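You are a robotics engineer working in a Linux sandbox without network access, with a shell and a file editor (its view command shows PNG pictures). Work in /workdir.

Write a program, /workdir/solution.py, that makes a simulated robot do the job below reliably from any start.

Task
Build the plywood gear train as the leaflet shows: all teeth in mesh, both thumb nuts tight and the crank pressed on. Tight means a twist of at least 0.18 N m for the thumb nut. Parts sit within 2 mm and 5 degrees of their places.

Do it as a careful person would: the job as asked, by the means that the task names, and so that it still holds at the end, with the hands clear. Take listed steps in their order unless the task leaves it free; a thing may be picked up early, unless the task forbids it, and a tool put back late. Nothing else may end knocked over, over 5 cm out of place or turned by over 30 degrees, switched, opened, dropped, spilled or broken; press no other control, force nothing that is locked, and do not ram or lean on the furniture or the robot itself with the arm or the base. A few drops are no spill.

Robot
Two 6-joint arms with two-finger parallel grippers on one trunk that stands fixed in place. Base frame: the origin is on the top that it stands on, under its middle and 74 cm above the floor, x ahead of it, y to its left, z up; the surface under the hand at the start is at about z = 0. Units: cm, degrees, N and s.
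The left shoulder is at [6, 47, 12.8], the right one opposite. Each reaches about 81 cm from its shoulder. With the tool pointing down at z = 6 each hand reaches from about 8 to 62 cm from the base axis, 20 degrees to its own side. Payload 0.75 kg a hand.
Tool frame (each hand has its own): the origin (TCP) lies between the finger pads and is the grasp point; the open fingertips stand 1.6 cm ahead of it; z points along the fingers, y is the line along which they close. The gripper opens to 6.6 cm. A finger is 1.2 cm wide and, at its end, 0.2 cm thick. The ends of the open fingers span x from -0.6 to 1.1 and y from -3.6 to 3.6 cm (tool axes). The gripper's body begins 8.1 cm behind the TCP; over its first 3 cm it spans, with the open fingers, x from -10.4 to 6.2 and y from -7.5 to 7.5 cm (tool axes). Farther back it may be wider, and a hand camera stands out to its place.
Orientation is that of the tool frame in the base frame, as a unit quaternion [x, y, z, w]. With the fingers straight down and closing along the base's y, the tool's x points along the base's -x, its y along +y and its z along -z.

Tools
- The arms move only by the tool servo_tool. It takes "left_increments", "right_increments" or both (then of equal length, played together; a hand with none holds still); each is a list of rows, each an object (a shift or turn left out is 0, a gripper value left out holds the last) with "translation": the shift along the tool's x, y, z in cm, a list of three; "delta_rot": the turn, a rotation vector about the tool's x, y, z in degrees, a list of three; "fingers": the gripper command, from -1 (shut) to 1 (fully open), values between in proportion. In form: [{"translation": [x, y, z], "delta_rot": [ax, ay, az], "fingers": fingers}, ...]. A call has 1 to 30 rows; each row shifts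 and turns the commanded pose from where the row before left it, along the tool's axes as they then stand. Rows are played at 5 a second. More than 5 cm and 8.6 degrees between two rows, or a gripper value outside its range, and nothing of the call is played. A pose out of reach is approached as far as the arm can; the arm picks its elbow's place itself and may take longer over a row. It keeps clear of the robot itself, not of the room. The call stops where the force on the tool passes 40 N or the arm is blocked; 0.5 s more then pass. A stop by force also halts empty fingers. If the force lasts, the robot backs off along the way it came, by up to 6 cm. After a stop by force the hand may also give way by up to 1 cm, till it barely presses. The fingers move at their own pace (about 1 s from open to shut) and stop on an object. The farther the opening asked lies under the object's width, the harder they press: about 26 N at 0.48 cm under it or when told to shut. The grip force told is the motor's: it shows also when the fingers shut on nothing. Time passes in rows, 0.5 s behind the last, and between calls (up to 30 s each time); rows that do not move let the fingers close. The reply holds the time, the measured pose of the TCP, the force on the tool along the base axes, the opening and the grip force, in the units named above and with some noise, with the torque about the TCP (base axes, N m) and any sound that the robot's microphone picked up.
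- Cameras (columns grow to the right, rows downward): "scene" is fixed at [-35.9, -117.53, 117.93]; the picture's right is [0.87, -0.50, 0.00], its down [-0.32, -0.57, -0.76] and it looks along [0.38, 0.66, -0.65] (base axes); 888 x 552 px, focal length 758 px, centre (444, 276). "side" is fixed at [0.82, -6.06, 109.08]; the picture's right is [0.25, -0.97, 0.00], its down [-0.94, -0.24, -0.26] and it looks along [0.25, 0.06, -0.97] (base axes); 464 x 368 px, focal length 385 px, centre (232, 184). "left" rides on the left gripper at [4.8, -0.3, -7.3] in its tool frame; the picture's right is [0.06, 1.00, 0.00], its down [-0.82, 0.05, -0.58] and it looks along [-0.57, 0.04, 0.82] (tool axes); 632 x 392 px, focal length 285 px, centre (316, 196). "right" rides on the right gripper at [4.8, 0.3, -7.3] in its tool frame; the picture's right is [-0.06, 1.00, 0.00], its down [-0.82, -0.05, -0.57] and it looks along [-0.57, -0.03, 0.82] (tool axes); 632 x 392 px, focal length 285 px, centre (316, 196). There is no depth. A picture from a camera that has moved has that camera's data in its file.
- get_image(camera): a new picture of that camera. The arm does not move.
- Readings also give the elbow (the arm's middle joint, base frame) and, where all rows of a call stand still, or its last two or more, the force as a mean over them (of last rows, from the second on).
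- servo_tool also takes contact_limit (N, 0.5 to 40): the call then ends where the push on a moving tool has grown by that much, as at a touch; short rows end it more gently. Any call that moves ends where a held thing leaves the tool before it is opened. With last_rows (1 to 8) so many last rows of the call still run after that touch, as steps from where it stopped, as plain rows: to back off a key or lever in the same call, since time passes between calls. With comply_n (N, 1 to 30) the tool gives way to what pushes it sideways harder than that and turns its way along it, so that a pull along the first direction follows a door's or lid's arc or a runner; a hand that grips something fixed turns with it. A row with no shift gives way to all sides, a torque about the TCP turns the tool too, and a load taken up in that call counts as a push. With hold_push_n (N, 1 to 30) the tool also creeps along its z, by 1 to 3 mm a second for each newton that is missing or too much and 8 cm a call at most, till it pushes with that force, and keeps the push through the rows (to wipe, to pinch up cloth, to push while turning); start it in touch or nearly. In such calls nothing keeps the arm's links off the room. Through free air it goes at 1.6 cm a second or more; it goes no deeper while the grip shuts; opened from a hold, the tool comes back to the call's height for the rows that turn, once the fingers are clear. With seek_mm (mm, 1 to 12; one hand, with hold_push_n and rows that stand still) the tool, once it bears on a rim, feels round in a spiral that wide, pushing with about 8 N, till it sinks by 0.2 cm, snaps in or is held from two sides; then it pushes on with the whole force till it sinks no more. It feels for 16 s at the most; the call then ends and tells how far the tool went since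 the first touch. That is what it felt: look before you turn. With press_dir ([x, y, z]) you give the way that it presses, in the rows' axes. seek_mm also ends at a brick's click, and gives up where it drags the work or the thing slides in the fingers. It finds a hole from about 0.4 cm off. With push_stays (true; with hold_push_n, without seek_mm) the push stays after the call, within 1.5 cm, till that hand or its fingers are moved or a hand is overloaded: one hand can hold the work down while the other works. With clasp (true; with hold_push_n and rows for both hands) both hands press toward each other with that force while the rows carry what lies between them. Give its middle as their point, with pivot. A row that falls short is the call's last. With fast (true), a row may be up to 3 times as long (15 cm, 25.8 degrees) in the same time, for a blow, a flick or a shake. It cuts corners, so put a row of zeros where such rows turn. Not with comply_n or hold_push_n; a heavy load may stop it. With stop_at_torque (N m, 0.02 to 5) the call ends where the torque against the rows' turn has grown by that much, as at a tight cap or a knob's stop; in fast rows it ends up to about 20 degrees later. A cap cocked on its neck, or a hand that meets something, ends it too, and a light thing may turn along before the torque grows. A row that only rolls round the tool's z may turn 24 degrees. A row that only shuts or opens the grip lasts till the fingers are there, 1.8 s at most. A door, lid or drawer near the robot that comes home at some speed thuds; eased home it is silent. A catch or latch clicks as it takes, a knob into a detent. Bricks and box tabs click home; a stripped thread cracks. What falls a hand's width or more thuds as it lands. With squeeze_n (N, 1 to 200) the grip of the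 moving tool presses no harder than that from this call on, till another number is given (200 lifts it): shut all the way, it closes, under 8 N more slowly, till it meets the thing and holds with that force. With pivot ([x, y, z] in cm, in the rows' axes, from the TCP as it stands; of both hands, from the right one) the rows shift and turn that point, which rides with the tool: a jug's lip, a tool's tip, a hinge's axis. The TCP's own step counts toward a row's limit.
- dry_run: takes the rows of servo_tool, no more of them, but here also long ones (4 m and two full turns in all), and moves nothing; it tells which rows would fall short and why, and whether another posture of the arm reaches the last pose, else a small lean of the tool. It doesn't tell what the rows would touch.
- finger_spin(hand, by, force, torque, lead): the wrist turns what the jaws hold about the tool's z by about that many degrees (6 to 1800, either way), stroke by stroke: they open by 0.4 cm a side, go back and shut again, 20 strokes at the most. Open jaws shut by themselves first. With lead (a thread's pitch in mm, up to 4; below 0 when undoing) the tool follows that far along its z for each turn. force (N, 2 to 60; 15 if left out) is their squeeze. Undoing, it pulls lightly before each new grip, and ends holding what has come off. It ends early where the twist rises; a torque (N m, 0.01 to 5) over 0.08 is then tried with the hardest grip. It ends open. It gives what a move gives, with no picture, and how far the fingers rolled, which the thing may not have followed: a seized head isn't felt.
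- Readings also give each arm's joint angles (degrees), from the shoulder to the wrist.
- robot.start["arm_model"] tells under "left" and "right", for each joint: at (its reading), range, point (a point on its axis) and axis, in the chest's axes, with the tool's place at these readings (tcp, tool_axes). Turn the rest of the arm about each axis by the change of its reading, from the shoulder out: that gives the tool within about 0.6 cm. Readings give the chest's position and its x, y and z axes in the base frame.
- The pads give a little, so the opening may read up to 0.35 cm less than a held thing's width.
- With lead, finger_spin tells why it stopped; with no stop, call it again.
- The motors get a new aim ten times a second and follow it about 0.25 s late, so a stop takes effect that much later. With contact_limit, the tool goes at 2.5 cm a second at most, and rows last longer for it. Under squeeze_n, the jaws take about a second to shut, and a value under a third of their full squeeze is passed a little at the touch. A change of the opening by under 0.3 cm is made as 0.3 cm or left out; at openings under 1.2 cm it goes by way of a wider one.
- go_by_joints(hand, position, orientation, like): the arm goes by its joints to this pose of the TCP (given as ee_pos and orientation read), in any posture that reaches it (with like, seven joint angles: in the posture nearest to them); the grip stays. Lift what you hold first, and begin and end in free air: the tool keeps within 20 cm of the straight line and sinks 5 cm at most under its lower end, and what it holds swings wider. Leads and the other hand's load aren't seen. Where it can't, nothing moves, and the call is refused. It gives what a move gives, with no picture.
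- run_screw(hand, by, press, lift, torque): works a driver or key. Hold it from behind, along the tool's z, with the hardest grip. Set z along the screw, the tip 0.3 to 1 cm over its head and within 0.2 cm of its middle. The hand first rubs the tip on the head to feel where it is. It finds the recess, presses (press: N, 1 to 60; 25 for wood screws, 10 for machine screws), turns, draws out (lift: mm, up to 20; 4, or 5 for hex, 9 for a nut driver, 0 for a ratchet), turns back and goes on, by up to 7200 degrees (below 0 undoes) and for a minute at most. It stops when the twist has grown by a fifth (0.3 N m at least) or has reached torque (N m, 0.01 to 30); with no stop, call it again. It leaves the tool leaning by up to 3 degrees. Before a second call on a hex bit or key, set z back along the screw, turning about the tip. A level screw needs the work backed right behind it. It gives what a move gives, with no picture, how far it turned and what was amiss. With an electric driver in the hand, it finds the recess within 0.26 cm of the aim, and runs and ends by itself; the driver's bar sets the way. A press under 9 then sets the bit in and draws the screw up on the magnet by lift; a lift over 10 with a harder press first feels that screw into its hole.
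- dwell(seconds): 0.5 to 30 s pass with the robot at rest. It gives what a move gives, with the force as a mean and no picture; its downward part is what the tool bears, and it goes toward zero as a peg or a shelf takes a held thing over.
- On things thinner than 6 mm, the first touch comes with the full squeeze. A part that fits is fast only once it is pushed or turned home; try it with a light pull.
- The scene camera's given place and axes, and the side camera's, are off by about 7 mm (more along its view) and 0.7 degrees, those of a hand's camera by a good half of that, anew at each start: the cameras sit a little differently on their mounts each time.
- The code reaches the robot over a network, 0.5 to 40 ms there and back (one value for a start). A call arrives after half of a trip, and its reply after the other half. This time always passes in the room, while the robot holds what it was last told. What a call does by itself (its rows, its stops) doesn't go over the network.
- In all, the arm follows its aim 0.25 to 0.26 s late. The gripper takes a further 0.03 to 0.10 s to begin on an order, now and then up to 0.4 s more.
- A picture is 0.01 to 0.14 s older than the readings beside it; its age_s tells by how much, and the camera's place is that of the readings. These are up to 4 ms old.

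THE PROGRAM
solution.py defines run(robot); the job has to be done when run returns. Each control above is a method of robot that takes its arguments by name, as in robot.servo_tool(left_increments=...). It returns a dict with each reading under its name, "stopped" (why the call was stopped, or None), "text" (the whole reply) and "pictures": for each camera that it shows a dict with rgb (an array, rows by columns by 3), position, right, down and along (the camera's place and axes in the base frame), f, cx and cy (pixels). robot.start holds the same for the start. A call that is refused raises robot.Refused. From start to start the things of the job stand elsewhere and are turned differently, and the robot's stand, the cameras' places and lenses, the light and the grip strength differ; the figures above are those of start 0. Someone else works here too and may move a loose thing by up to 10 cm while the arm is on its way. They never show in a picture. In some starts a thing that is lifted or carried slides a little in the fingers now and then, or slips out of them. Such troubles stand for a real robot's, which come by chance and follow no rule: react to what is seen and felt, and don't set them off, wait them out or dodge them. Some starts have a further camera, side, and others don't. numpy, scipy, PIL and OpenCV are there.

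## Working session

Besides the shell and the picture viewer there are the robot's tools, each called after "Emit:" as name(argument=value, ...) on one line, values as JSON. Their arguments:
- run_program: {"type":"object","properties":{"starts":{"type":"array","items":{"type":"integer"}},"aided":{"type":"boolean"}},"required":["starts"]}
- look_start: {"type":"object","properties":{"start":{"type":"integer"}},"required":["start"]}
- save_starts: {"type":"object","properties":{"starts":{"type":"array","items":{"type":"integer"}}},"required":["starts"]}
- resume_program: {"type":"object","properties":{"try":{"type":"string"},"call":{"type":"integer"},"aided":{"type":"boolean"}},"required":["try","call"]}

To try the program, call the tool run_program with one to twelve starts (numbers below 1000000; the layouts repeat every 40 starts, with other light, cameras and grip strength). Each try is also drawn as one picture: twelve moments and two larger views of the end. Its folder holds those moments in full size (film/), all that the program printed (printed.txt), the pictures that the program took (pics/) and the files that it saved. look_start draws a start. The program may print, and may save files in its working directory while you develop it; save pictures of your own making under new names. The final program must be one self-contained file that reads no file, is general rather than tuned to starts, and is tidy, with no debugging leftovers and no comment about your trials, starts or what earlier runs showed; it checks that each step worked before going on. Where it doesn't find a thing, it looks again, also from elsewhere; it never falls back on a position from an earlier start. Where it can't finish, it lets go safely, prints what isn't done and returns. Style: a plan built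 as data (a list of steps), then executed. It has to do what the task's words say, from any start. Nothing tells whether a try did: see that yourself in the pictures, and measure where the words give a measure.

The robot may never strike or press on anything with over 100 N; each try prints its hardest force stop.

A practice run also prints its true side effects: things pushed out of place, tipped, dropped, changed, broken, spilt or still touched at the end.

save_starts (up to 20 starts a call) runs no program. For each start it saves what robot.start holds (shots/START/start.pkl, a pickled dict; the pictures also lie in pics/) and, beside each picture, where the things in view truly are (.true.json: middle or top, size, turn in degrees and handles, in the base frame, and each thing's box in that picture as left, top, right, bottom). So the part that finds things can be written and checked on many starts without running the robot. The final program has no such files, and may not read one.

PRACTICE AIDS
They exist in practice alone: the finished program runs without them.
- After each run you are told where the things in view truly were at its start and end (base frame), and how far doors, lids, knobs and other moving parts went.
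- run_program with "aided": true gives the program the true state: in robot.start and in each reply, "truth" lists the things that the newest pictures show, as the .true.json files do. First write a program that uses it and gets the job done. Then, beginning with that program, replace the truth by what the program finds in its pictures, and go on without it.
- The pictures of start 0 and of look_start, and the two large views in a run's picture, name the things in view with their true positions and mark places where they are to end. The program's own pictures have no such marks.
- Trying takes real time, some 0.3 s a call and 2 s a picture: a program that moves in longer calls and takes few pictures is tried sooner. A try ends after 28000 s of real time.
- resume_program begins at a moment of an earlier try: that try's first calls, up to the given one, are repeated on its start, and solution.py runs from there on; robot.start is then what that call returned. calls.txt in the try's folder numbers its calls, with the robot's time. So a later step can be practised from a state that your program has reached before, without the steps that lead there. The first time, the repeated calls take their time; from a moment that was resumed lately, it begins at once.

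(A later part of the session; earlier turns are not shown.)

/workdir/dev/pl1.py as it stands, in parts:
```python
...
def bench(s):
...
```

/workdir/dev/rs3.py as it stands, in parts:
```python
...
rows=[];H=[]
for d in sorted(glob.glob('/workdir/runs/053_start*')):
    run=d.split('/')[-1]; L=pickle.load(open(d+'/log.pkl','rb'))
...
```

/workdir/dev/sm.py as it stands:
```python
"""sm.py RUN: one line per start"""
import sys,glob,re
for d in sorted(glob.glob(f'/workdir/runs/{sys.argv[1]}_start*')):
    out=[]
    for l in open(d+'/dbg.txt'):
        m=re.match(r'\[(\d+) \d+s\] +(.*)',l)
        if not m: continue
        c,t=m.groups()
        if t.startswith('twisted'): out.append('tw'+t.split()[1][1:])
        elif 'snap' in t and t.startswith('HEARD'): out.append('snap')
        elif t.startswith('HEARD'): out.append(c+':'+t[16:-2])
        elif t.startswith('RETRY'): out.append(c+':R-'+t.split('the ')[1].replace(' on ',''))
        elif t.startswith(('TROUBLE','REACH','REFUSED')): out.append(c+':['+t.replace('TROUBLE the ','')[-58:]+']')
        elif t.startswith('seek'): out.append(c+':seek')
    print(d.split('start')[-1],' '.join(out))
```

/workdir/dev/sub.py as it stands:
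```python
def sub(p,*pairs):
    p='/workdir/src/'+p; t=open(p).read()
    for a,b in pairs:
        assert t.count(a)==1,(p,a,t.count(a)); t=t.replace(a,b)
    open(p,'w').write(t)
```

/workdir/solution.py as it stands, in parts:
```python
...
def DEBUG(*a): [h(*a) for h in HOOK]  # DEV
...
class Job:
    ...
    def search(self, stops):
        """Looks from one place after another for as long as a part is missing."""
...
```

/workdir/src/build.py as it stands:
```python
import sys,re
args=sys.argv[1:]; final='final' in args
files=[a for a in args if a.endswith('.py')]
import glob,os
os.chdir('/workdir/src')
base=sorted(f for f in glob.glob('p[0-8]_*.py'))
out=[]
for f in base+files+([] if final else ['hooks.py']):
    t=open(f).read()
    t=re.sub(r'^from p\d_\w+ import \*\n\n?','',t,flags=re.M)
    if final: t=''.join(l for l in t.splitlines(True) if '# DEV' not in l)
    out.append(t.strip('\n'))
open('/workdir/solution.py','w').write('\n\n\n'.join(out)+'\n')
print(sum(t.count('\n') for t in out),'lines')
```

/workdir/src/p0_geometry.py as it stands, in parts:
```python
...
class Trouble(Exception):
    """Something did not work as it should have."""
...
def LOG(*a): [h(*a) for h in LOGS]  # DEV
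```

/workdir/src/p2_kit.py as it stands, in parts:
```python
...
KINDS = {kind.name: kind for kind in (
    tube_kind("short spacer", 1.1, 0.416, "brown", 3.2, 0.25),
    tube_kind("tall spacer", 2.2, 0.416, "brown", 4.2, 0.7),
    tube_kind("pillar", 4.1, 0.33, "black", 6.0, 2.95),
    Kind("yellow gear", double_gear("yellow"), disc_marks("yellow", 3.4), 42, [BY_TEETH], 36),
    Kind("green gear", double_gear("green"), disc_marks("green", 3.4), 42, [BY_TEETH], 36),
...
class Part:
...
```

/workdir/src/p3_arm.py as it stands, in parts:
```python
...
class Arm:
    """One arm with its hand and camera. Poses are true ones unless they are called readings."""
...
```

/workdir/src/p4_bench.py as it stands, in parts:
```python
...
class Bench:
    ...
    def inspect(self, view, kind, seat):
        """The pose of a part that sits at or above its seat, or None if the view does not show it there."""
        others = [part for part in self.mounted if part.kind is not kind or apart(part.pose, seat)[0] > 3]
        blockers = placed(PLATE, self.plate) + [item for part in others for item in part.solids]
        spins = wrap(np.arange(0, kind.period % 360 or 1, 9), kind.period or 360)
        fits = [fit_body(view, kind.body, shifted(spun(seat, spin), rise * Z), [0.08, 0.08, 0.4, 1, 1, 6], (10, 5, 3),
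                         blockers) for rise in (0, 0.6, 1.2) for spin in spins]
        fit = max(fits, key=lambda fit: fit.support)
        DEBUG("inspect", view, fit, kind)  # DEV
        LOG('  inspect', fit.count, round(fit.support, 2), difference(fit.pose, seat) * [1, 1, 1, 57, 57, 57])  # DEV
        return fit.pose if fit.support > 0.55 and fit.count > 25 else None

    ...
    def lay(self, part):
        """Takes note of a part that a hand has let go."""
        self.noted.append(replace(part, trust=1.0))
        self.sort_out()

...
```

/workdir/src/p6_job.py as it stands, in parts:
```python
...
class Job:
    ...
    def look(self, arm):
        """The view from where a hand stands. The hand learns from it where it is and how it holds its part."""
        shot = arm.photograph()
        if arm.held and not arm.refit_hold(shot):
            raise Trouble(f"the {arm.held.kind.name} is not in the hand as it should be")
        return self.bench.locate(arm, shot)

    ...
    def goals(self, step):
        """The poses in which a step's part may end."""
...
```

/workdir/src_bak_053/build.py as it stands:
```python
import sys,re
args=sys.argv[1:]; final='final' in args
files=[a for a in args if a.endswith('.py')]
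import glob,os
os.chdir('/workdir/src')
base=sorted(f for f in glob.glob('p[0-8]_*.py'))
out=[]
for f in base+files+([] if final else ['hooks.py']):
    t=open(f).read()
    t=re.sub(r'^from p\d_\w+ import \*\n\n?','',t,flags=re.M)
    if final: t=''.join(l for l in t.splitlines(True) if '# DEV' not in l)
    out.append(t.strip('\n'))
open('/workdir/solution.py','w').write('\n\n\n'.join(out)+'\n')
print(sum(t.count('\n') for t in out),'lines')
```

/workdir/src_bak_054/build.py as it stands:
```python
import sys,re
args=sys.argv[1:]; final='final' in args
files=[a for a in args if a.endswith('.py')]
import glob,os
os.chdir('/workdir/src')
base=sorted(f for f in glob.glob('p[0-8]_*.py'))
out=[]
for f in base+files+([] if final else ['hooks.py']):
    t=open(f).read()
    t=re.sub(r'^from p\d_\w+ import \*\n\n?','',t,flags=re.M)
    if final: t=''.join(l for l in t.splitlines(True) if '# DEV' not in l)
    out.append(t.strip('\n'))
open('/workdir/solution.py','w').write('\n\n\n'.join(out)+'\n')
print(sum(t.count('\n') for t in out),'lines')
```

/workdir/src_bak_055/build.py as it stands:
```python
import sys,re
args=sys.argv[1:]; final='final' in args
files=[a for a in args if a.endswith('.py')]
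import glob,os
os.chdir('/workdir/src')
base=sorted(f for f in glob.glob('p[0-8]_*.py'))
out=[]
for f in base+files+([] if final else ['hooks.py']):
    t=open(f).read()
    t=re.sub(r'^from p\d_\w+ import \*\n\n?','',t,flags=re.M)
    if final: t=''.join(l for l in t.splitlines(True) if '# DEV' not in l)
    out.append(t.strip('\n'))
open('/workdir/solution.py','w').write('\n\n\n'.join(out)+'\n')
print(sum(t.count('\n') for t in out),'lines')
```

```bash
cd /workdir; python - <<'E'
import re,glob,collections
neg=collections.defaultdict(list);pos=collections.defaultdict(list)
for d in sorted(glob.glob('/workdir/runs/055_start*')):
    step='';mode=None;oth=[]
    for l in open(d+'/dbg.txt'):
        m=re.match(r'\[(\d+) \d+s\] +(.*)',l)
        if not m: continue
        c,t=m.groups()
        if t.startswith('STATE'):
            mode=None
            if ' place ' in t: step=t.split('the ')[1].replace(' on ','')
        if t.startswith('TROUBLE'):
            mode=neg if 'pretend thread' in t else pos if 'pretend accept' in t else None
            if mode is None: oth.append(c+':'+t[12:60])
        if t.startswith('RETRY'): oth.append(c+':R-'+step)
        if t.startswith('inspect') and mode is not None: mode[step].append((float(t.split()[2]),int(t.split()[1]),d[-3:],c))
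    print(d[-3:],oth)
for k in neg: print(k,'bare',len(neg[k]),sorted(neg[k])[-3:],'| on',len(pos[k]),sorted(pos[k])[:2])
E
cd dev; sed -i 's#053_start\*#05[45]_start*#' ns2.py; for k in spacer nut bridge 'gear|pillar|crank'; do echo $k; python ns2.py "$k" | cut -c1-70; done
```

```text
252 []
253 ['77:tall spacer is no longer where it was', '157:left arm was stopped: stopped in row 1 (left han', '535:right arm was stopped: stopped in row 2 (right h']
255 ['48:short spacer is no longer where it was']
258 []
260 []
268 ['171:left arm was stopped: stopped in row 5 (left han']
short spacer bare 12 [(0.06, 4, '252', '44'), (0.06, 4, '253', '42'), (0.06, 4, '253', '44')] | on 6 [(0.83, 50, '255', '84'), (0.83, 50, '258', '109')]
tall spacer bare 12 [(0.03, 2, '268', '106'), (0.04, 3, '255', '105'), (0.05, 4, '255', '103')] | on 6 [(0.85, 63, '252', '132'), (0.88, 65, '253', '147')]
yellow gear bare 12 [(0.04, 9, '255', '154'), (0.07, 16, '258', '180'), (0.09, 21, '258', '178')] | on 6 [(0.78, 185, '255', '185'), (0.85, 194, '258', '213')]
blue gear bare 12 [(0.18, 27, '252', '205'), (0.19, 29, '253', '235'), (0.21, 32, '268', '227')] | on 6 [(0.75, 116, '258', '270'), (0.76, 115, '255', '239')]
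green gear bare 12 [(0.06, 14, '268', '284'), (0.06, 15, '253', '294'), (0.06, 15, '260', '263')] | on 6 [(0.72, 170, '258', '338'), (0.73, 168, '255', '290')]
red gear bare 12 [(0.13, 23, '268', '337'), (0.14, 24, '255', '310'), (0.15, 26, '260', '316')] | on 6 [(0.69, 91, '260', '345'), (0.71, 105, '258', '388')]
pillar bare 24 [(0.16, 21, '255', '366'), (0.16, 22, '268', '387'), (0.17, 23, '268', '385')] | on 12 [(0.73, 74, '258', '439'), (0.8, 81, '260', '399')]
bridge bare 12 [(0.21, 60, '268', '480'), (0.22, 61, '260', '463'), (0.23, 106, '260', '465')] | on 6 [(0.79, 219, '268', '509'), (0.8, 219, '253', '526')]
thumb nut bare 24 [(0.41, 39, '268', '632'), (0.42, 39, '260', '641'), (0.48, 46, '255', '534')] | on 12 [(0.85, 82, '255', '563'), (0.86, 83, '252', '551')]
crank bare 12 [(0.21, 31, '253', '810'), (0.22, 33, '255', '787'), (0.22, 34, '268', '756')] | on 6 [(0.92, 129, '268', '782'), (0.95, 127, '252', '785')]
spacer
True 24 settle [-0.02  0.  ] [0.06 0.05] first [-0.07 -0.02  0.01  1.0
nut
True 16 settle [-0.01  0.01] [0.03 0.06] first [-0.11 -0.03  0.    1.4
bridge
True 8 settle [-0.02  0.01] [0.05 0.05] first [-0.14 -0.04  0.01  1.12
gear|pillar|crank
True 99 settle [0.01 0.  ] [0.05 0.05] first [-0.13 -0.02  0.    1.08]
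False 4 settle [-0.04  0.05] [0.05 0.04] first [ 0.2  -0.05  0.04  2.1
```

```bash
cd /workdir; python - <<'E'
import re,glob,collections,numpy as np
pos=collections.defaultdict(list)
for d in sorted(glob.glob('/workdir/runs/05[0-3]_start*')+glob.glob('/workdir/runs/04[348]_start*')):
    step=''
    try: L=open(d+'/dbg.txt')
    except: continue
    for l in L:
        m=re.match(r'\[(\d+) \d+s\] +(.*)',l)
        if not m: continue
        c,t=m.groups()
        if t.startswith('STATE') and 'the ' in t: step=t.split('the ')[1].replace(' on ','')
        if t.startswith('inspect'): pos[step].append((float(t.split()[2]),int(t.split()[1]),d[-12:],c))
for k in pos: print(k,len(pos[k]),[(a,b,c[:3]+c[-4:]) for a,b,c,_ in sorted(pos[k])[:5]])
E
```

```text
short spacer 89 [(0.0, 0, '051t271'), (0.03, 2, '048t151'), (0.08, 5, '048t151'), (0.19, 12, '048t151'), (0.73, 41, '052t249')]
tall spacer 84 [(0.78, 58, '043t182'), (0.82, 61, '043t128'), (0.82, 61, '048t120'), (0.83, 62, '043t167'), (0.83, 62, '051t244')]
yellow gear 83 [(0.77, 182, '051t271'), (0.78, 177, '044t209'), (0.78, 180, '051t240'), (0.78, 184, '048t117'), (0.78, 185, '044t206')]
blue gear 83 [(0.74, 106, '050t232'), (0.74, 111, '048t179'), (0.75, 110, '043t167'), (0.75, 110, '051t245'), (0.75, 110, '052t248')]
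green gear 83 [(0.73, 131, '050t233'), (0.73, 154, '051t269'), (0.73, 170, '052t257'), (0.74, 156, '043t128'), (0.74, 166, '/04rt58')]
red gear 83 [(0.7, 78, '/04rt58'), (0.7, 89, '052t257'), (0.71, 89, '051t239'), (0.71, 90, '044t206'), (0.71, 90, '048t224')]
pillar 166 [(0.76, 77, '052t251'), (0.76, 78, '051t245'), (0.77, 73, '/04rt47'), (0.77, 79, '052t254'), (0.78, 68, '051t247')]
bridge 83 [(0.86, 225, '043t106'), (0.95, 192, '053t267'), (0.95, 204, '043t100'), (0.96, 179, '051t238'), (0.96, 194, '051t242')]
thumb nut 329 [(0.68, 65, '043t100'), (0.78, 75, '051t240'), (0.78, 75, '052t257'), (0.79, 73, '053t266'), (0.79, 76, '044t210')]
crank 164 [(0.83, 119, '044t205'), (0.84, 112, '051t242'), (0.85, 119, '044t168'), (0.85, 121, '051t241'), (0.86, 115, '052t257')]
```

```bash
cd /workdir/dev; python - <<'E'
from sub import sub
sub('p4_bench.py',('fit.support > 0.55 and fit.count > 25','fit.support > 0.58 and fit.count > 25'))
E
cd ..; cat > src/x_high.py <<'E'
_add, _twist, _push, _seen, _regrip = Job.accept, Job.twist, Arm.push, set(), Job.regrip
def _accept2(self, arm, step):
    if (0, str(step)) not in _seen and not step.threaded:
        _seen.add((0, str(step))); kind = KINDS[step.part]
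        seen = self.bench.inspect(self.look(arm), kind, self.goals(step)[0])
        self.bench.lay(Part(kind, seen)); LOG('RETRY pretend the high', step.part)
        return False
    return _add(self, arm, step)
def _twist2(self, arm, friction):
    key = (1, len(self.bench.mounted))
    if key not in _seen:
        _seen.add(key); raise Trouble('pretend twist')
    return _twist(self, arm, friction)
def _push2(self, newtons, *a, **k):
    _push(self, newtons, *a, **k)
    if newtons >= 15 and 2 not in _seen:
        _seen.add(2); raise Trouble('pretend press')
Job.accept, Job.twist, Arm.push = _accept2, _twist2, _push2
E
python src/build.py x_high.py; rm -rf src_bak_055; cp -r src src_bak_056
```

```text
2050 lines
```

Emit:
run_program(starts=[268,253,258,255])

```text
start 268: the program ran to its end; ended at 1003 s after 756 calls; force stops 0; side effects: none; picture: runs/056_start268/film.png
truly, at the start (base frame, cm): short spacer middle [17.2, 0.9, 0.6], turned 114.0 degrees; tall spacer middle [18.3, 33.8, 1.1], turned 125.0 degrees; black pillar middle [39.2, -36.6, 2.1], turned 127.0 degrees; black pillar middle [39.7, -21.2, 2.1], turned 96.0 degrees; blue gear middle [20.7, 15.5, 2.2], turned 163.0 degrees; yellow gear middle [46.1, 14.9, 0.9], turned 122.0 degrees; green gear middle [45.0, 29.0, 0.9], turned -53.0 degrees; red gear middle [30.9, -23.8, 0.9], turned 30.0 degrees; gear bridge middle [48.3, -7.6, 1.7], turned -70.0 degrees; thumb nut middle [17.4, -6.4, 0.7], turned 56.0 degrees; thumb nut middle [40.7, -25.9, 0.7], turned -131.0 degrees; orange crank middle [14.6, -16.3, 1.0], turned 31.0 degrees; bridge rest middle [48.3, -7.6, 0.7], turned -70.0 degrees; leaflet middle [67.8, 1.5, 13.3], turned -96.0 degrees
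truly, at the end (base frame, cm): short spacer middle [35.0, -5.5, 2.4], turned 113.0 degrees; tall spacer middle [35.0, -11.1, 2.9], turned 151.0 degrees; black pillar middle [35.0, -16.2, 3.9], turned -148.0 degrees; black pillar middle [35.0, 6.2, 3.9], turned 109.0 degrees; blue gear middle [29.1, -2.9, 4.0], turned 167.0 degrees; yellow gear middle [35.0, 0.5, 2.7], turned 107.0 degrees; green gear middle [35.0, -5.5, 3.8], turned -90.0 degrees; red gear middle [35.0, -11.1, 4.9], turned 19.0 degrees; gear bridge middle [35.0, -5.0, 6.2], turned -90.0 degrees; thumb nut middle [35.0, 6.2, 7.2], turned 66.0 degrees; thumb nut middle [35.0, -16.2, 7.2], turned -104.0 degrees; orange crank middle [29.1, -4.0, 6.3], turned -90.0 degrees
4 troubles

start 253: the program ran to its end; ended at 1028 s after 754 calls; force stops 0; side effects: none; picture: runs/056_start253/film.png
truly, at the start (base frame, cm): short spacer middle [6.8, 24.9, 0.6], turned -26.0 degrees; tall spacer middle [43.8, 19.5, 1.1], turned 60.0 degrees; black pillar middle [34.3, -33.5, 2.1], turned -52.0 degrees; black pillar middle [37.8, -45.8, 2.1], turned -26.0 degrees; blue gear middle [18.6, 26.6, 2.2], turned 54.0 degrees; yellow gear middle [31.9, 20.4, 0.9], turned 70.0 degrees; green gear middle [31.1, 35.9, 0.9], turned 148.0 degrees; red gear middle [49.0, -30.3, 0.9], turned -113.0 degrees; gear bridge middle [50.2, -7.2, 1.7], turned -75.0 degrees; thumb nut middle [26.1, -44.7, 0.7], turned 85.0 degrees; thumb nut middle [14.0, -26.6, 0.7], turned -87.0 degrees; orange crank middle [22.1, -23.7, 1.0], turned 48.0 degrees; bridge rest middle [50.2, -7.2, 0.7], turned -75.0 degrees; leaflet middle [70.1, -4.9, 13.3], turned -88.0 degrees
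truly, at the end (base frame, cm): black pillar middle [35.0, 6.2, 3.9], turned -29.0 degrees; black pillar middle [35.0, -16.2, 3.9], turned 48.0 degrees; blue gear middle [29.1, -2.9, 4.0], turned 54.0 degrees; yellow gear middle [35.0, 0.5, 2.7], turned 23.0 degrees; green gear middle [35.0, -5.5, 3.8], turned 132.0 degrees; red gear middle [35.0, -11.1, 4.9], turned -103.0 degrees; gear bridge middle [35.0, -5.0, 6.2], turned -90.0 degrees; thumb nut middle [35.0, -16.2, 7.2], turned 136.0 degrees; thumb nut middle [35.0, 6.2, 7.2], turned -70.0 degrees; orange crank middle [29.1, -4.0, 6.3], turned -91.0 degrees
4 troubles

start 258: the program ran to its end; ended at 1071 s after 775 calls; force stops 0; side effects: none; picture: runs/056_start258/film.png
truly, at the start (base frame, cm): short spacer middle [12.6, -6.2, 0.6], turned 52.0 degrees; tall spacer middle [21.9, -6.9, 1.1], turned -150.0 degrees; black pillar middle [27.7, -56.8, 2.1], turned -34.0 degrees; black pillar middle [41.1, -46.9, 2.1], turned 65.0 degrees; blue gear middle [22.8, 17.1, 2.2], turned -98.0 degrees; yellow gear middle [50.6, 29.7, 0.9], turned 8.0 degrees; green gear middle [39.9, 17.1, 0.9], turned 62.0 degrees; red gear middle [22.1, -32.3, 0.9], turned 60.0 degrees; gear bridge middle [46.8, -11.4, 1.7], turned -99.0 degrees; thumb nut middle [40.4, -37.3, 0.7], turned 126.0 degrees; thumb nut middle [45.6, -28.0, 0.7], turned -68.0 degrees; orange crank middle [26.4, -47.5, 1.0], turned -90.0 degrees; bridge rest middle [46.8, -11.4, 0.7], turned -99.0 degrees; leaflet middle [64.0, -18.2, 13.3], turned -94.0 degrees
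truly, at the end (base frame, cm): short spacer middle [35.0, -10.5, 2.4], turned 48.0 degrees; tall spacer middle [35.0, -16.1, 2.9], turned -115.0 degrees; black pillar middle [35.0, -21.2, 3.9], turned 60.0 degrees; black pillar middle [35.0, 1.2, 3.9], turned 91.0 degrees; blue gear middle [29.1, -7.9, 4.0], turned -103.0 degrees; yellow gear middle [35.0, -4.5, 2.7], turned -12.0 degrees; green gear middle [35.0, -10.5, 3.8], turned 41.0 degrees; red gear middle [35.0, -16.1, 4.9], turned 68.0 degrees; gear bridge middle [35.0, -10.0, 6.2], turned -90.0 degrees; thumb nut middle [35.0, -21.2, 7.2], turned 160.0 degrees; thumb nut middle [35.0, 1.2, 7.2], turned -81.0 degrees; orange crank middle [29.1, -9.1, 6.3], turned -90.0 degrees
3 troubles

start 255: the program ran to its end; ended at 986 s after 754 calls; force stops 0; side effects: none; picture: runs/056_start255/film.png
truly, at the start (base frame, cm): short spacer middle [12.9, 4.8, 0.6], turned -135.0 degrees; tall spacer middle [42.5, 31.6, 1.1], turned -102.0 degrees; black pillar middle [30.3, -34.0, 2.1], turned 33.0 degrees; black pillar middle [18.8, -3.4, 2.1], turned -104.0 degrees; blue gear middle [36.0, 31.6, 2.2], turned -3.0 degrees; yellow gear middle [7.3, 14.7, 0.9], turned 94.0 degrees; green gear middle [37.1, 41.6, 0.9], turned 78.0 degrees; red gear middle [1.5, -30.0, 0.9], turned -88.0 degrees; gear bridge middle [45.5, 7.0, 1.7], turned -68.0 degrees; thumb nut middle [42.9, -8.6, 0.7], turned 140.0 degrees; thumb nut middle [29.3, -18.8, 0.7], turned -95.0 degrees; orange crank middle [17.0, -26.2, 1.0], turned -100.0 degrees; leaflet middle [63.7, 16.2, 13.3], turned -92.0 degrees; bridge rest middle [45.5, 7.0, 0.7], turned -68.0 degrees
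truly, at the end (base frame, cm): short spacer middle [30.0, 9.5, 2.4], turned -153.0 degrees; tall spacer middle [30.0, 3.9, 2.9], turned -108.0 degrees; black pillar middle [30.0, -1.2, 3.8], turned 104.0 degrees; black pillar middle [30.0, 21.2, 3.9], turned -105.0 degrees; blue gear middle [24.1, 12.1, 4.0], turned -10.0 degrees; yellow gear middle [30.0, 15.5, 2.7], turned 84.0 degrees; green gear middle [30.0, 9.5, 3.8], turned 86.0 degrees; red gear middle [30.0, 3.9, 4.9], turned 161.0 degrees; gear bridge middle [30.0, 10.0, 6.2], turned -90.0 degrees; thumb nut middle [30.0, 21.2, 7.2], turned -160.0 degrees; thumb nut middle [30.0, -1.2, 7.1], turned -52.0 degrees; orange crank middle [24.1, 10.9, 6.3], turned -89.0 degrees
4 troubles
```

```bash
cd /workdir; python dev/sm.py 056 | sed -e 's/[0-9]*:R-high [a-z]*\( [a-z]*\)\?//g' | cut -c1-330; python src/build.py final; awk 'length>120' solution.py; python - <<'E'
import ast,re,collections
t=open('/workdir/solution.py').read(); tree=ast.parse(t)
words=collections.Counter(re.findall(r'[A-Za-z_]\w*',t))
names=[n.name for n in ast.walk(tree) if isinstance(n,(ast.FunctionDef,ast.ClassDef))]
names+=[x.id for n in tree.body if isinstance(n,ast.Assign) for tt in n.targets for x in ast.walk(tt) if isinstance(x,ast.Name)]
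names+=[a.asname or a.name for n in tree.body if isinstance(n,(ast.Import,ast.ImportFrom)) for a in n.names]
print('unused',[n for n in names if words[n]<2])
print([l for l in t.splitlines() if re.search(r'\b(LOG|DEBUG|DEV|open\(|pickle|truth|debug)\b',l)])
E
sed -n 1,30p solution.py
```

```text
253 45:R-short spacer  98:[tall spacer is no longer where it was]      532:[TROUBLE pretend twist] tw.3 637:[TROUBLE pretend twist] tw.33  730:[TROUBLE pretend press]
255 26:[short spacer is no longer where it was]       425:R-bridge 522:[TROUBLE pretend twist] tw.36 633:[TROUBLE pretend twist] tw.25  729:[TROUBLE pretend press]
258       557:[TROUBLE pretend twist] tw.29 652:[TROUBLE pretend twist] tw.3  750:[TROUBLE pretend press]
268    160:[blue gear is no longer where it was]    401:R-bridge 412:R-bridge 527:[TROUBLE pretend twist] tw.35 635:[TROUBLE pretend twist] tw.24  732:[TROUBLE pretend press]
1936 lines
unused ['run', '__str__']
[]
"""Builds the plywood gear train as its leaflet shows. Units: cm, degrees, N.

The hand cameras find the plate and the parts by fitting their outlines. The same fits tell how far each
hand truly lies from its reading. Each step of PLAN takes one part, puts it on its peg and is checked by eye.
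"""
import copy
from contextlib import suppress
from dataclasses import dataclass, replace
from functools import cached_property
from itertools import islice, product

import cv2
import numpy as np
from scipy.linalg import block_diag
from scipy.spatial.transform import Rotation

cv2.setNumThreads(1)


class Trouble(Exception):
    """Something did not work as it should have."""


# ---------------------------------------------------------------- geometry

X, Y, Z = np.eye(3)
DOWN = np.diag([-1.0, 1.0, -1.0])


def rot(vector):
```

```bash
cd /workdir; rm -rf src_bak_057; cp -r src src_bak_057; cp solution.py src_bak_057/final.py; md5sum solution.py
```

```text
4f94d782e1eb464a373305f633ae4000  solution.py
```

Emit:
run_program(starts=[274,275,276,277,278,279,280,281,282,283,284,285])

```text
start 274: the program ran to its end; ended at 811 s after 541 calls; force stops 0; side effects: none; picture: runs/057_start274/film.png
truly, at the start (base frame, cm): short spacer middle [12.9, 18.4, 0.6], turned -155.0 degrees; tall spacer middle [17.5, 33.9, 1.1], turned -5.0 degrees; black pillar middle [17.3, -16.9, 2.1], turned -71.0 degrees; black pillar middle [47.3, -5.9, 2.1], turned -107.0 degrees; blue gear middle [10.5, 27.4, 2.2], turned 110.0 degrees; yellow gear middle [30.4, 24.7, 0.9], turned -86.0 degrees; green gear middle [43.5, 27.8, 0.9], turned 126.0 degrees; red gear middle [19.4, -35.6, 0.9], turned -105.0 degrees; gear bridge middle [40.1, -11.8, 1.7], turned -95.0 degrees; thumb nut middle [25.8, -19.7, 0.7], turned -143.0 degrees; thumb nut middle [2.2, -31.5, 0.7], turned -34.0 degrees; orange crank middle [46.5, -20.9, 1.0], turned -166.0 degrees; bridge rest middle [40.1, -11.8, 0.7], turned -95.0 degrees; leaflet middle [62.9, -1.8, 13.3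], turned -96.0 degrees
truly, at the end (base frame, cm): black pillar middle [30.0, -11.2, 3.9], turned -23.0 degrees; black pillar middle [30.0, 11.1, 3.9], turned -71.0 degrees; blue gear middle [24.1, 2.1, 4.0], turned 104.0 degrees; yellow gear middle [30.0, 5.5, 2.7], turned -120.0 degrees; green gear middle [30.0, -0.5, 3.8], turned 114.0 degrees; red gear middle [30.0, -6.1, 4.9], turned -93.0 degrees; gear bridge middle [30.0, 0.0, 6.2], turned -90.0 degrees; thumb nut middle [30.0, 11.2, 7.2], turned -128.0 degrees; thumb nut middle [30.0, -11.2, 7.2], turned 68.0 degrees; orange crank middle [24.2, 0.9, 6.3], turned -85.0 degrees; bridge rest middle [40.1, -11.8, 0.7], turned -95.0 degrees

start 275: the program ran to its end; ended at 721 s after 482 calls; force stops 0; side effects: none; picture: runs/057_start275/film.png
truly, at the start (base frame, cm): short spacer middle [31.9, 14.5, 0.6], turned 132.0 degrees; tall spacer middle [19.3, 11.4, 1.1], turned -50.0 degrees; black pillar middle [35.0, -30.3, 2.1], turned -145.0 degrees; black pillar middle [30.3, -23.5, 2.1], turned -110.0 degrees; blue gear middle [54.3, 35.7, 2.2], turned 24.0 degrees; yellow gear middle [20.4, 29.0, 0.9], turned 89.0 degrees; green gear middle [43.0, 20.2, 0.9], turned -46.0 degrees; red gear middle [44.5, -40.0, 0.9], turned -106.0 degrees; gear bridge middle [44.3, -9.4, 1.7], turned -91.0 degrees; thumb nut middle [24.4, -28.7, 0.7], turned 119.0 degrees; thumb nut middle [18.9, -50.7, 0.7], turned -97.0 degrees; orange crank middle [24.2, -37.8, 1.0], turned -5.0 degrees; bridge rest middle [44.3, -9.4, 0.7], turned -91.0 degrees; leaflet middle [64.6, -7.5, 13.3], turned -90.0 degrees
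truly, at the end (base frame, cm): short spacer middle [35.0, -5.5, 2.4], turned 117.0 degrees; tall spacer middle [35.0, -11.1, 2.9], turned -39.0 degrees; black pillar middle [35.0, -16.2, 3.9], turned -98.0 degrees; black pillar middle [35.0, 6.1, 3.9], turned -98.0 degrees; blue gear middle [29.1, -2.9, 4.0], turned 27.0 degrees; yellow gear middle [35.0, 0.5, 2.7], turned 60.0 degrees; green gear middle [35.0, -5.5, 3.8], turned -48.0 degrees; red gear middle [35.0, -11.1, 4.9], turned -82.0 degrees; gear bridge middle [35.0, -5.0, 6.2], turned -90.0 degrees; thumb nut middle [35.0, 6.2, 7.2], turned 130.0 degrees; thumb nut middle [35.0, -16.2, 7.2], turned -49.0 degrees; orange crank middle [29.1, -4.0, 6.3], turned -90.0 degrees

start 276: the program ran to its end; ended at 665 s after 434 calls; force stops 0; side effects: none; picture: runs/057_start276/film.png
truly, at the start (base frame, cm): short spacer middle [23.5, 15.5, 0.6], turned -39.0 degrees; tall spacer middle [12.8, 26.5, 1.1], turned -124.0 degrees; black pillar middle [30.5, -34.6, 2.1], turned -115.0 degrees; black pillar middle [28.8, -41.6, 2.1], turned 68.0 degrees; blue gear middle [5.1, 26.4, 2.2], turned -15.0 degrees; yellow gear middle [37.2, 17.7, 0.9], turned 2.0 degrees; green gear middle [36.1, 39.8, 0.9], turned 132.0 degrees; red gear middle [42.9, -28.3, 0.9], turned -35.0 degrees; gear bridge middle [43.0, -8.0, 1.7], turned -101.0 degrees; thumb nut middle [10.8, -4.7, 0.7], turned 173.0 degrees; thumb nut middle [21.0, -23.9, 0.7], turned -90.0 degrees; orange crank middle [13.4, -14.8, 1.0], turned 29.0 degrees; bridge rest middle [43.0, -8.0, 0.7], turned -101.0 degrees; leaflet middle [65.4, -6.1, 13.3], turned -87.0 degrees
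truly, at the end (base frame, cm): short spacer middle [30.0, -5.5, 2.4], turned -51.0 degrees; tall spacer middle [30.0, -11.1, 2.9], turned -124.0 degrees; black pillar middle [30.0, 6.2, 3.9], turned -91.0 degrees; black pillar middle [30.0, -16.2, 3.9], turned 127.0 degrees; blue gear middle [24.1, -2.9, 4.0], turned -29.0 degrees; yellow gear middle [30.0, 0.5, 2.7], turned -47.0 degrees; green gear middle [30.0, -5.5, 3.8], turned 96.0 degrees; red gear middle [30.0, -11.1, 4.9], turned -3.0 degrees; gear bridge middle [30.0, -5.1, 6.2], turned -90.0 degrees; thumb nut middle [30.0, 6.2, 7.2], turned -175.0 degrees; thumb nut middle [30.0, -16.2, 7.2], turned -60.0 degrees; orange crank middle [24.1, -4.0, 6.3], turned -91.0 degrees

start 277: the program ran to its end; ended at 747 s after 498 calls; force stops 0; side effects: none; picture: runs/057_start277/film.png
truly, at the start (base frame, cm): short spacer middle [22.5, 12.4, 0.6], turned 23.0 degrees; tall spacer middle [16.2, 3.1, 1.1], turned 46.0 degrees; black pillar middle [19.8, -21.3, 2.1], turned 73.0 degrees; black pillar middle [13.3, -24.5, 2.1], turned 59.0 degrees; blue gear middle [32.5, 31.4, 2.2], turned -177.0 degrees; yellow gear middle [8.3, 27.1, 0.9], turned 100.0 degrees; green gear middle [49.0, 21.6, 0.9], turned -102.0 degrees; red gear middle [50.5, -35.0, 0.9], turned -130.0 degrees; gear bridge middle [45.0, 0.1, 1.7], turned -97.0 degrees; thumb nut middle [43.3, -23.7, 0.7], turned -47.0 degrees; thumb nut middle [33.2, -43.5, 0.7], turned -139.0 degrees; orange crank middle [50.1, -22.1, 1.0], turned 173.0 degrees; bridge rest middle [45.0, 0.1, 0.7], turned -97.0 degrees; leaflet middle [67.5, -6.4, 13.3], turned -91.0 degrees
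truly, at the end (base frame, cm): short spacer middle [35.0, -5.5, 2.4], turned 22.0 degrees; tall spacer middle [35.0, -11.1, 2.9], turned 46.0 degrees; black pillar middle [35.1, 6.2, 3.9], turned 71.0 degrees; black pillar middle [35.0, -16.2, 3.9], turned 82.0 degrees; blue gear middle [29.1, -2.9, 4.0], turned 180.0 degrees; yellow gear middle [35.0, 0.5, 2.7], turned 96.0 degrees; green gear middle [35.0, -5.5, 3.8], turned -120.0 degrees; red gear middle [35.0, -11.1, 4.9], turned -104.0 degrees; gear bridge middle [35.0, -5.0, 6.2], turned -90.0 degrees; thumb nut middle [35.0, 6.2, 7.2], turned -165.0 degrees; thumb nut middle [35.0, -16.2, 7.2], turned -111.0 degrees; orange crank middle [29.1, -4.1, 6.3], turned -89.0 degrees

start 278: the program ran to its end; ended at 688 s after 459 calls; force stops 0; side effects: none; picture: runs/057_start278/film.png
truly, at the start (base frame, cm): short spacer middle [40.1, 37.5, 0.6], turned -101.0 degrees; tall spacer middle [21.9, 22.6, 1.1], turned 105.0 degrees; black pillar middle [30.3, -11.7, 2.1], turned -170.0 degrees; black pillar middle [15.0, -13.5, 2.1], turned 178.0 degrees; blue gear middle [15.8, 25.3, 2.2], turned -175.0 degrees; yellow gear middle [36.2, 25.5, 0.9], turned 28.0 degrees; green gear middle [30.9, 45.2, 0.9], turned 8.0 degrees; red gear middle [23.9, -20.5, 0.9], turned 147.0 degrees; gear bridge middle [36.4, -0.6, 1.7], turned -93.0 degrees; thumb nut middle [8.8, 8.7, 0.7], turned -149.0 degrees; thumb nut middle [35.4, -20.6, 0.7], turned -18.0 degrees; orange crank middle [9.9, -20.8, 1.0], turned -63.0 degrees
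truly, at the end (base frame, cm): short spacer middle [25.0, 4.5, 2.4], turned -137.0 degrees; tall spacer middle [25.0, -1.1, 2.9], turned 106.0 degrees; black pillar middle [25.0, 16.2, 3.9], turned 107.0 degrees; black pillar middle [25.0, -6.2, 3.9], turned -146.0 degrees; blue gear middle [19.1, 7.1, 4.0], turned -170.0 degrees; yellow gear middle [25.0, 10.5, 2.7], turned 36.0 degrees; green gear middle [25.0, 4.5, 3.8], turned -17.0 degrees; red gear middle [25.0, -1.1, 4.9], turned 159.0 degrees; gear bridge middle [25.0, 5.0, 6.2], turned -90.0 degrees; thumb nut middle [25.0, 16.2, 7.2], turned 166.0 degrees; thumb nut middle [25.0, -6.2, 7.2], turned 11.0 degrees; orange crank middle [19.1, 6.0, 6.3], turned -89.0 degrees

start 279: the program ran to its end; ended at 755 s after 481 calls; force stops 0; side effects: none; picture: runs/057_start279/film.png
truly, at the start (base frame, cm): short spacer middle [10.5, 29.5, 0.6], turned 159.0 degrees; tall spacer middle [10.1, 22.6, 1.1], turned -5.0 degrees; black pillar middle [30.4, -42.0, 2.1], turned 170.0 degrees; black pillar middle [11.5, -25.6, 2.1], turned -85.0 degrees; blue gear middle [24.5, 42.7, 2.2], turned 178.0 degrees; yellow gear middle [19.9, 28.4, 0.9], turned -67.0 degrees; green gear middle [33.4, 31.2, 0.9], turned -135.0 degrees; red gear middle [20.8, -16.0, 0.9], turned -26.0 degrees; gear bridge middle [37.4, 2.5, 1.7], turned -99.0 degrees; thumb nut middle [27.5, -24.5, 0.7], turned -175.0 degrees; thumb nut middle [25.8, -34.5, 0.7], turned 127.0 degrees; orange crank middle [43.6, -14.2, 1.0], turned -174.0 degrees; bridge rest middle [37.4, 2.5, 0.7], turned -99.0 degrees; leaflet middle [60.9, 8.7, 13.3], turned -91.0 degrees
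truly, at the end (base frame, cm): short spacer middle [25.0, 4.5, 2.4], turned 159.0 degrees; tall spacer middle [25.0, -1.1, 2.9], turned -5.0 degrees; black pillar middle [25.0, -6.2, 3.9], turned -107.0 degrees; black pillar middle [25.0, 16.1, 3.9], turned -121.0 degrees; blue gear middle [19.1, 7.1, 4.0], turned 164.0 degrees; yellow gear middle [25.0, 10.5, 2.7], turned -72.0 degrees; green gear middle [25.0, 4.5, 3.8], turned -143.0 degrees; red gear middle [25.0, -1.1, 4.9], turned -10.0 degrees; gear bridge middle [25.0, 4.9, 6.2], turned -90.0 degrees; thumb nut middle [25.0, 16.2, 7.2], turned 141.0 degrees; thumb nut middle [25.0, -6.2, 7.2], turned 148.0 degrees; orange crank middle [19.1, 6.0, 6.3], turned -90.0 degrees

start 280: the program ran to its end; ended at 713 s after 459 calls; force stops 0; side effects: none; picture: runs/057_start280/film.png
truly, at the start (base frame, cm): short spacer middle [28.4, 14.0, 0.6], turned 21.0 degrees; tall spacer middle [28.4, 27.4, 1.1], turned -133.0 degrees; black pillar middle [21.4, -11.8, 2.1], turned -52.0 degrees; black pillar middle [16.8, -8.5, 2.1], turned -48.0 degrees; blue gear middle [23.8, 39.9, 2.2], turned 75.0 degrees; yellow gear middle [16.9, 4.9, 0.9], turned 123.0 degrees; green gear middle [38.7, 23.9, 0.9], turned 99.0 degrees; red gear middle [5.0, -28.8, 0.9], turned 130.0 degrees; gear bridge middle [48.7, 4.6, 1.7], turned -86.0 degrees; thumb nut middle [54.5, -24.2, 0.7], turned 37.0 degrees; thumb nut middle [35.1, -27.7, 0.7], turned -39.0 degrees; orange crank middle [47.6, -31.4, 1.0], turned -18.0 degrees; bridge rest middle [48.7, 4.6, 0.7], turned -86.0 degrees; leaflet middle [67.6, 3.1, 13.3], turned -92.0 degrees
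truly, at the end (base frame, cm): short spacer middle [35.0, -5.5, 2.4], turned 7.0 degrees; tall spacer middle [35.0, -11.1, 2.9], turned -133.0 degrees; black pillar middle [35.0, -16.2, 3.9], turned -7.0 degrees; black pillar middle [35.0, 6.1, 3.9], turned -48.0 degrees; blue gear middle [29.1, -2.9, 4.0], turned 77.0 degrees; yellow gear middle [35.0, 0.5, 2.7], turned 96.0 degrees; green gear middle [35.0, -5.5, 3.8], turned 96.0 degrees; red gear middle [35.0, -11.1, 4.9], turned 137.0 degrees; gear bridge middle [35.0, -5.0, 6.2], turned -90.0 degrees; thumb nut middle [35.0, 6.2, 7.2], turned 40.0 degrees; thumb nut middle [35.0, -16.2, 7.2], turned -16.0 degrees; orange crank middle [29.1, -4.0, 6.3], turned -92.0 degrees

start 281: the program ran to its end; ended at 790 s after 531 calls; force stops 0; side effects: none; picture: runs/057_start281/film.png
truly, at the start (base frame, cm): short spacer middle [20.9, 10.5, 0.6], turned 145.0 degrees; tall spacer middle [31.6, 35.8, 1.1], turned -173.0 degrees; black pillar middle [41.6, -38.2, 2.1], turned 44.0 degrees; black pillar middle [35.1, -38.2, 2.1], turned 46.0 degrees; blue gear middle [38.6, 32.8, 2.2], turned -124.0 degrees; yellow gear middle [45.4, 49.6, 0.9], turned 146.0 degrees; green gear middle [20.3, 33.6, 0.9], turned -23.0 degrees; red gear middle [28.7, -24.9, 0.9], turned 48.0 degrees; gear bridge middle [47.1, 11.7, 1.7], turned -67.0 degrees; thumb nut middle [37.3, -22.4, 0.7], turned 175.0 degrees; thumb nut middle [19.0, -42.2, 0.7], turned 152.0 degrees; orange crank middle [46.1, -6.6, 1.0], turned 116.0 degrees; bridge rest middle [47.1, 11.7, 0.7], turned -67.0 degrees; leaflet middle [65.7, -2.1, 13.3], turned -92.0 degrees
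truly, at the end (base frame, cm): short spacer middle [35.0, 4.5, 2.4], turned 130.0 degrees; tall spacer middle [35.0, -1.1, 2.9], turned 159.0 degrees; black pillar middle [35.0, -6.2, 3.9], turned 127.0 degrees; black pillar middle [35.0, 16.2, 3.9], turned 51.0 degrees; blue gear middle [29.1, 7.1, 4.0], turned -127.0 degrees; yellow gear middle [35.0, 10.5, 2.7], turned 132.0 degrees; green gear middle [35.0, 4.5, 3.8], turned -30.0 degrees; red gear middle [35.0, -1.1, 4.9], turned 87.0 degrees; gear bridge middle [35.0, 4.9, 6.2], turned -90.0 degrees; thumb nut middle [35.0, 16.2, 7.2], turned -157.0 degrees; thumb nut middle [35.0, -6.2, 7.2], turned -173.0 degrees; orange crank middle [29.1, 5.9, 6.3], turned -90.0 degrees

start 282: the program ran to its end; ended at 669 s after 435 calls; force stops 0; side effects: none; picture: runs/057_start282/film.png
truly, at the start (base frame, cm): short spacer middle [15.0, 23.2, 0.6], turned 61.0 degrees; tall spacer middle [43.5, 34.7, 1.1], turned -82.0 degrees; black pillar middle [24.1, -22.5, 2.1], turned -50.0 degrees; black pillar middle [15.8, -11.5, 2.1], turned -135.0 degrees; blue gear middle [15.1, 11.9, 2.2], turned -146.0 degrees; yellow gear middle [59.9, 20.7, 0.9], turned -77.0 degrees; green gear middle [28.4, 41.7, 0.9], turned 93.0 degrees; red gear middle [28.1, -44.8, 0.9], turned -82.0 degrees; gear bridge middle [46.1, 8.4, 1.7], turned -81.0 degrees; thumb nut middle [24.9, -17.9, 0.7], turned 101.0 degrees; thumb nut middle [32.8, -26.4, 0.7], turned -147.0 degrees; orange crank middle [50.6, -19.9, 1.0], turned -9.0 degrees; bridge rest middle [46.1, 8.4, 0.7], turned -81.0 degrees; leaflet middle [66.8, -8.4, 13.3], turned -89.0 degrees
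truly, at the end (base frame, cm): short spacer middle [35.0, -0.5, 2.4], turned 62.0 degrees; tall spacer middle [35.0, -6.1, 2.9], turned -131.0 degrees; black pillar middle [35.0, -11.2, 3.9], turned 9.0 degrees; black pillar middle [35.0, 11.2, 3.9], turned -123.0 degrees; blue gear middle [29.1, 2.1, 4.0], turned -146.0 degrees; yellow gear middle [35.0, 5.5, 2.7], turned -144.0 degrees; green gear middle [35.0, -0.5, 3.8], turned 56.0 degrees; red gear middle [35.0, -6.1, 4.9], turned -61.0 degrees; gear bridge middle [35.0, 0.0, 6.2], turned -90.0 degrees; thumb nut middle [35.0, 11.2, 7.2], turned 120.0 degrees; thumb nut middle [35.0, -11.2, 7.2], turned -60.0 degrees; orange crank middle [29.1, 1.0, 6.3], turned -90.0 degrees

start 283: the program ran to its end; ended at 755 s after 493 calls; force stops 0; side effects: none; picture: runs/057_start283/film.png
truly, at the start (base frame, cm): short spacer middle [51.5, 18.3, 0.6], turned 33.0 degrees; tall spacer middle [12.1, 33.5, 1.1], turned 9.0 degrees; black pillar middle [46.1, -26.0, 2.1], turned -99.0 degrees; black pillar middle [39.6, -18.5, 2.1], turned -87.0 degrees; blue gear middle [18.3, 12.6, 2.2], turned -30.0 degrees; yellow gear middle [35.7, 20.6, 0.9], turned 138.0 degrees; green gear middle [21.1, 26.2, 0.9], turned -10.0 degrees; red gear middle [10.0, -27.6, 0.9], turned -17.0 degrees; gear bridge middle [47.0, -8.2, 1.7], turned -106.0 degrees; thumb nut middle [30.4, -18.6, 0.7], turned 77.0 degrees; thumb nut middle [12.9, -10.3, 0.7], turned -158.0 degrees; orange crank middle [22.8, -10.7, 1.0], turned 82.0 degrees; bridge rest middle [47.0, -8.2, 0.7], turned -106.0 degrees; leaflet middle [65.6, 5.8, 13.3], turned -90.0 degrees
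truly, at the end (base frame, cm): short spacer middle [35.0, -0.5, 2.4], turned 38.0 degrees; tall spacer middle [35.0, -6.1, 2.9], turned 57.0 degrees; black pillar middle [35.0, -11.2, 3.9], turned -27.0 degrees; black pillar middle [35.0, 11.2, 3.9], turned -86.0 degrees; blue gear middle [29.1, 2.1, 4.0], turned -27.0 degrees; yellow gear middle [35.0, 5.5, 2.7], turned 132.0 degrees; green gear middle [35.0, -0.5, 3.8], turned -13.0 degrees; red gear middle [35.0, -6.1, 4.9], turned -23.0 degrees; gear bridge middle [35.0, 0.0, 6.2], turned -90.0 degrees; thumb nut middle [35.0, -11.2, 7.2], turned 155.0 degrees; thumb nut middle [35.0, 11.2, 7.2], turned 117.0 degrees; orange crank middle [29.1, 0.9, 6.3], turned -89.0 degrees

start 284: the program ran to its end; ended at 699 s after 455 calls; force stops 0; side effects: none; picture: runs/057_start284/film.png
truly, at the start (base frame, cm): short spacer middle [14.7, 2.7, 0.6], turned 139.0 degrees; tall spacer middle [11.4, 18.1, 1.1], turned 50.0 degrees; black pillar middle [26.3, -8.9, 2.1], turned 82.0 degrees; black pillar middle [4.1, -27.5, 2.1], turned 56.0 degrees; blue gear middle [47.6, 28.6, 2.2], turned 51.0 degrees; yellow gear middle [38.4, 44.1, 0.9], turned 145.0 degrees; green gear middle [4.6, 26.7, 0.9], turned -104.0 degrees; red gear middle [44.1, -14.7, 0.9], turned 127.0 degrees; gear bridge middle [41.6, 5.5, 1.7], turned -94.0 degrees; thumb nut middle [22.9, -16.6, 0.7], turned -26.0 degrees; thumb nut middle [28.7, -35.3, 0.7], turned -142.0 degrees; orange crank middle [13.4, -3.5, 1.0], turned 158.0 degrees; bridge rest middle [41.6, 5.5, 0.7], turned -94.0 degrees; leaflet middle [65.0, 3.4, 13.3], turned -87.0 degrees
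truly, at the end (base frame, cm): short spacer middle [30.0, 9.5, 2.4], turned 139.0 degrees; tall spacer middle [30.0, 3.9, 2.9], turned 50.0 degrees; black pillar middle [30.0, 21.2, 3.9], turned 94.0 degrees; black pillar middle [30.0, -1.2, 3.9], turned 56.0 degrees; blue gear middle [24.1, 12.1, 4.0], turned 59.0 degrees; yellow gear middle [30.0, 15.5, 2.7], turned 144.0 degrees; green gear middle [30.0, 9.5, 3.8], turned -90.0 degrees; red gear middle [30.0, 3.9, 4.9], turned 161.0 degrees; gear bridge middle [30.0, 10.0, 6.2], turned -90.0 degrees; thumb nut middle [30.0, 21.2, 7.2], turned -61.0 degrees; thumb nut middle [30.0, -1.2, 7.2], turned -59.0 degrees; orange crank middle [24.1, 10.9, 6.3], turned -91.0 degrees

start 285: the program ran to its end; ended at 714 s after 495 calls; force stops 0; side effects: none; picture: runs/057_start285/film.png
truly, at the start (base frame, cm): short spacer middle [46.6, 13.5, 0.6], turned -169.0 degrees; tall spacer middle [12.8, 30.4, 1.1], turned 173.0 degrees; black pillar middle [17.7, -30.1, 2.1], turned -162.0 degrees; black pillar middle [17.4, -19.5, 2.1], turned -112.0 degrees; blue gear middle [42.8, 24.4, 2.2], turned -4.0 degrees; yellow gear middle [14.3, 15.8, 0.9], turned -160.0 degrees; green gear middle [24.3, 28.8, 0.9], turned -116.0 degrees; red gear middle [11.8, -3.1, 0.9], turned 175.0 degrees; gear bridge middle [42.1, -12.0, 1.7], turned -112.0 degrees; thumb nut middle [36.0, -33.3, 0.7], turned 169.0 degrees; thumb nut middle [46.1, -27.6, 0.7], turned 173.0 degrees; orange crank middle [27.5, -26.4, 1.0], turned 153.0 degrees; bridge rest middle [42.1, -12.0, 0.7], turned -112.0 degrees; leaflet middle [62.2, -8.0, 13.3], turned -86.0 degrees
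truly, at the end (base frame, cm): tall spacer middle [30.0, -6.1, 2.9], turned -67.0 degrees; black pillar middle [30.0, -11.2, 3.9], turned -113.0 degrees; black pillar middle [30.0, 11.1, 3.9], turned -102.0 degrees; blue gear middle [24.1, 2.1, 4.0], turned 30.0 degrees; yellow gear middle [30.0, 5.5, 2.7], turned -157.0 degrees; green gear middle [30.0, -0.5, 3.8], turned -157.0 degrees; red gear middle [30.0, -6.1, 4.9], turned -123.0 degrees; gear bridge middle [29.9, 0.0, 6.2], turned -90.0 degrees; thumb nut middle [30.0, -11.2, 7.2], turned -164.0 degrees; thumb nut middle [30.0, 11.2, 7.2], turned -159.0 degrees; orange crank middle [24.1, 1.0, 6.3], turned -91.0 degrees; bridge rest middle [42.1, -12.0, 0.7], turned -112.0 degrees
```

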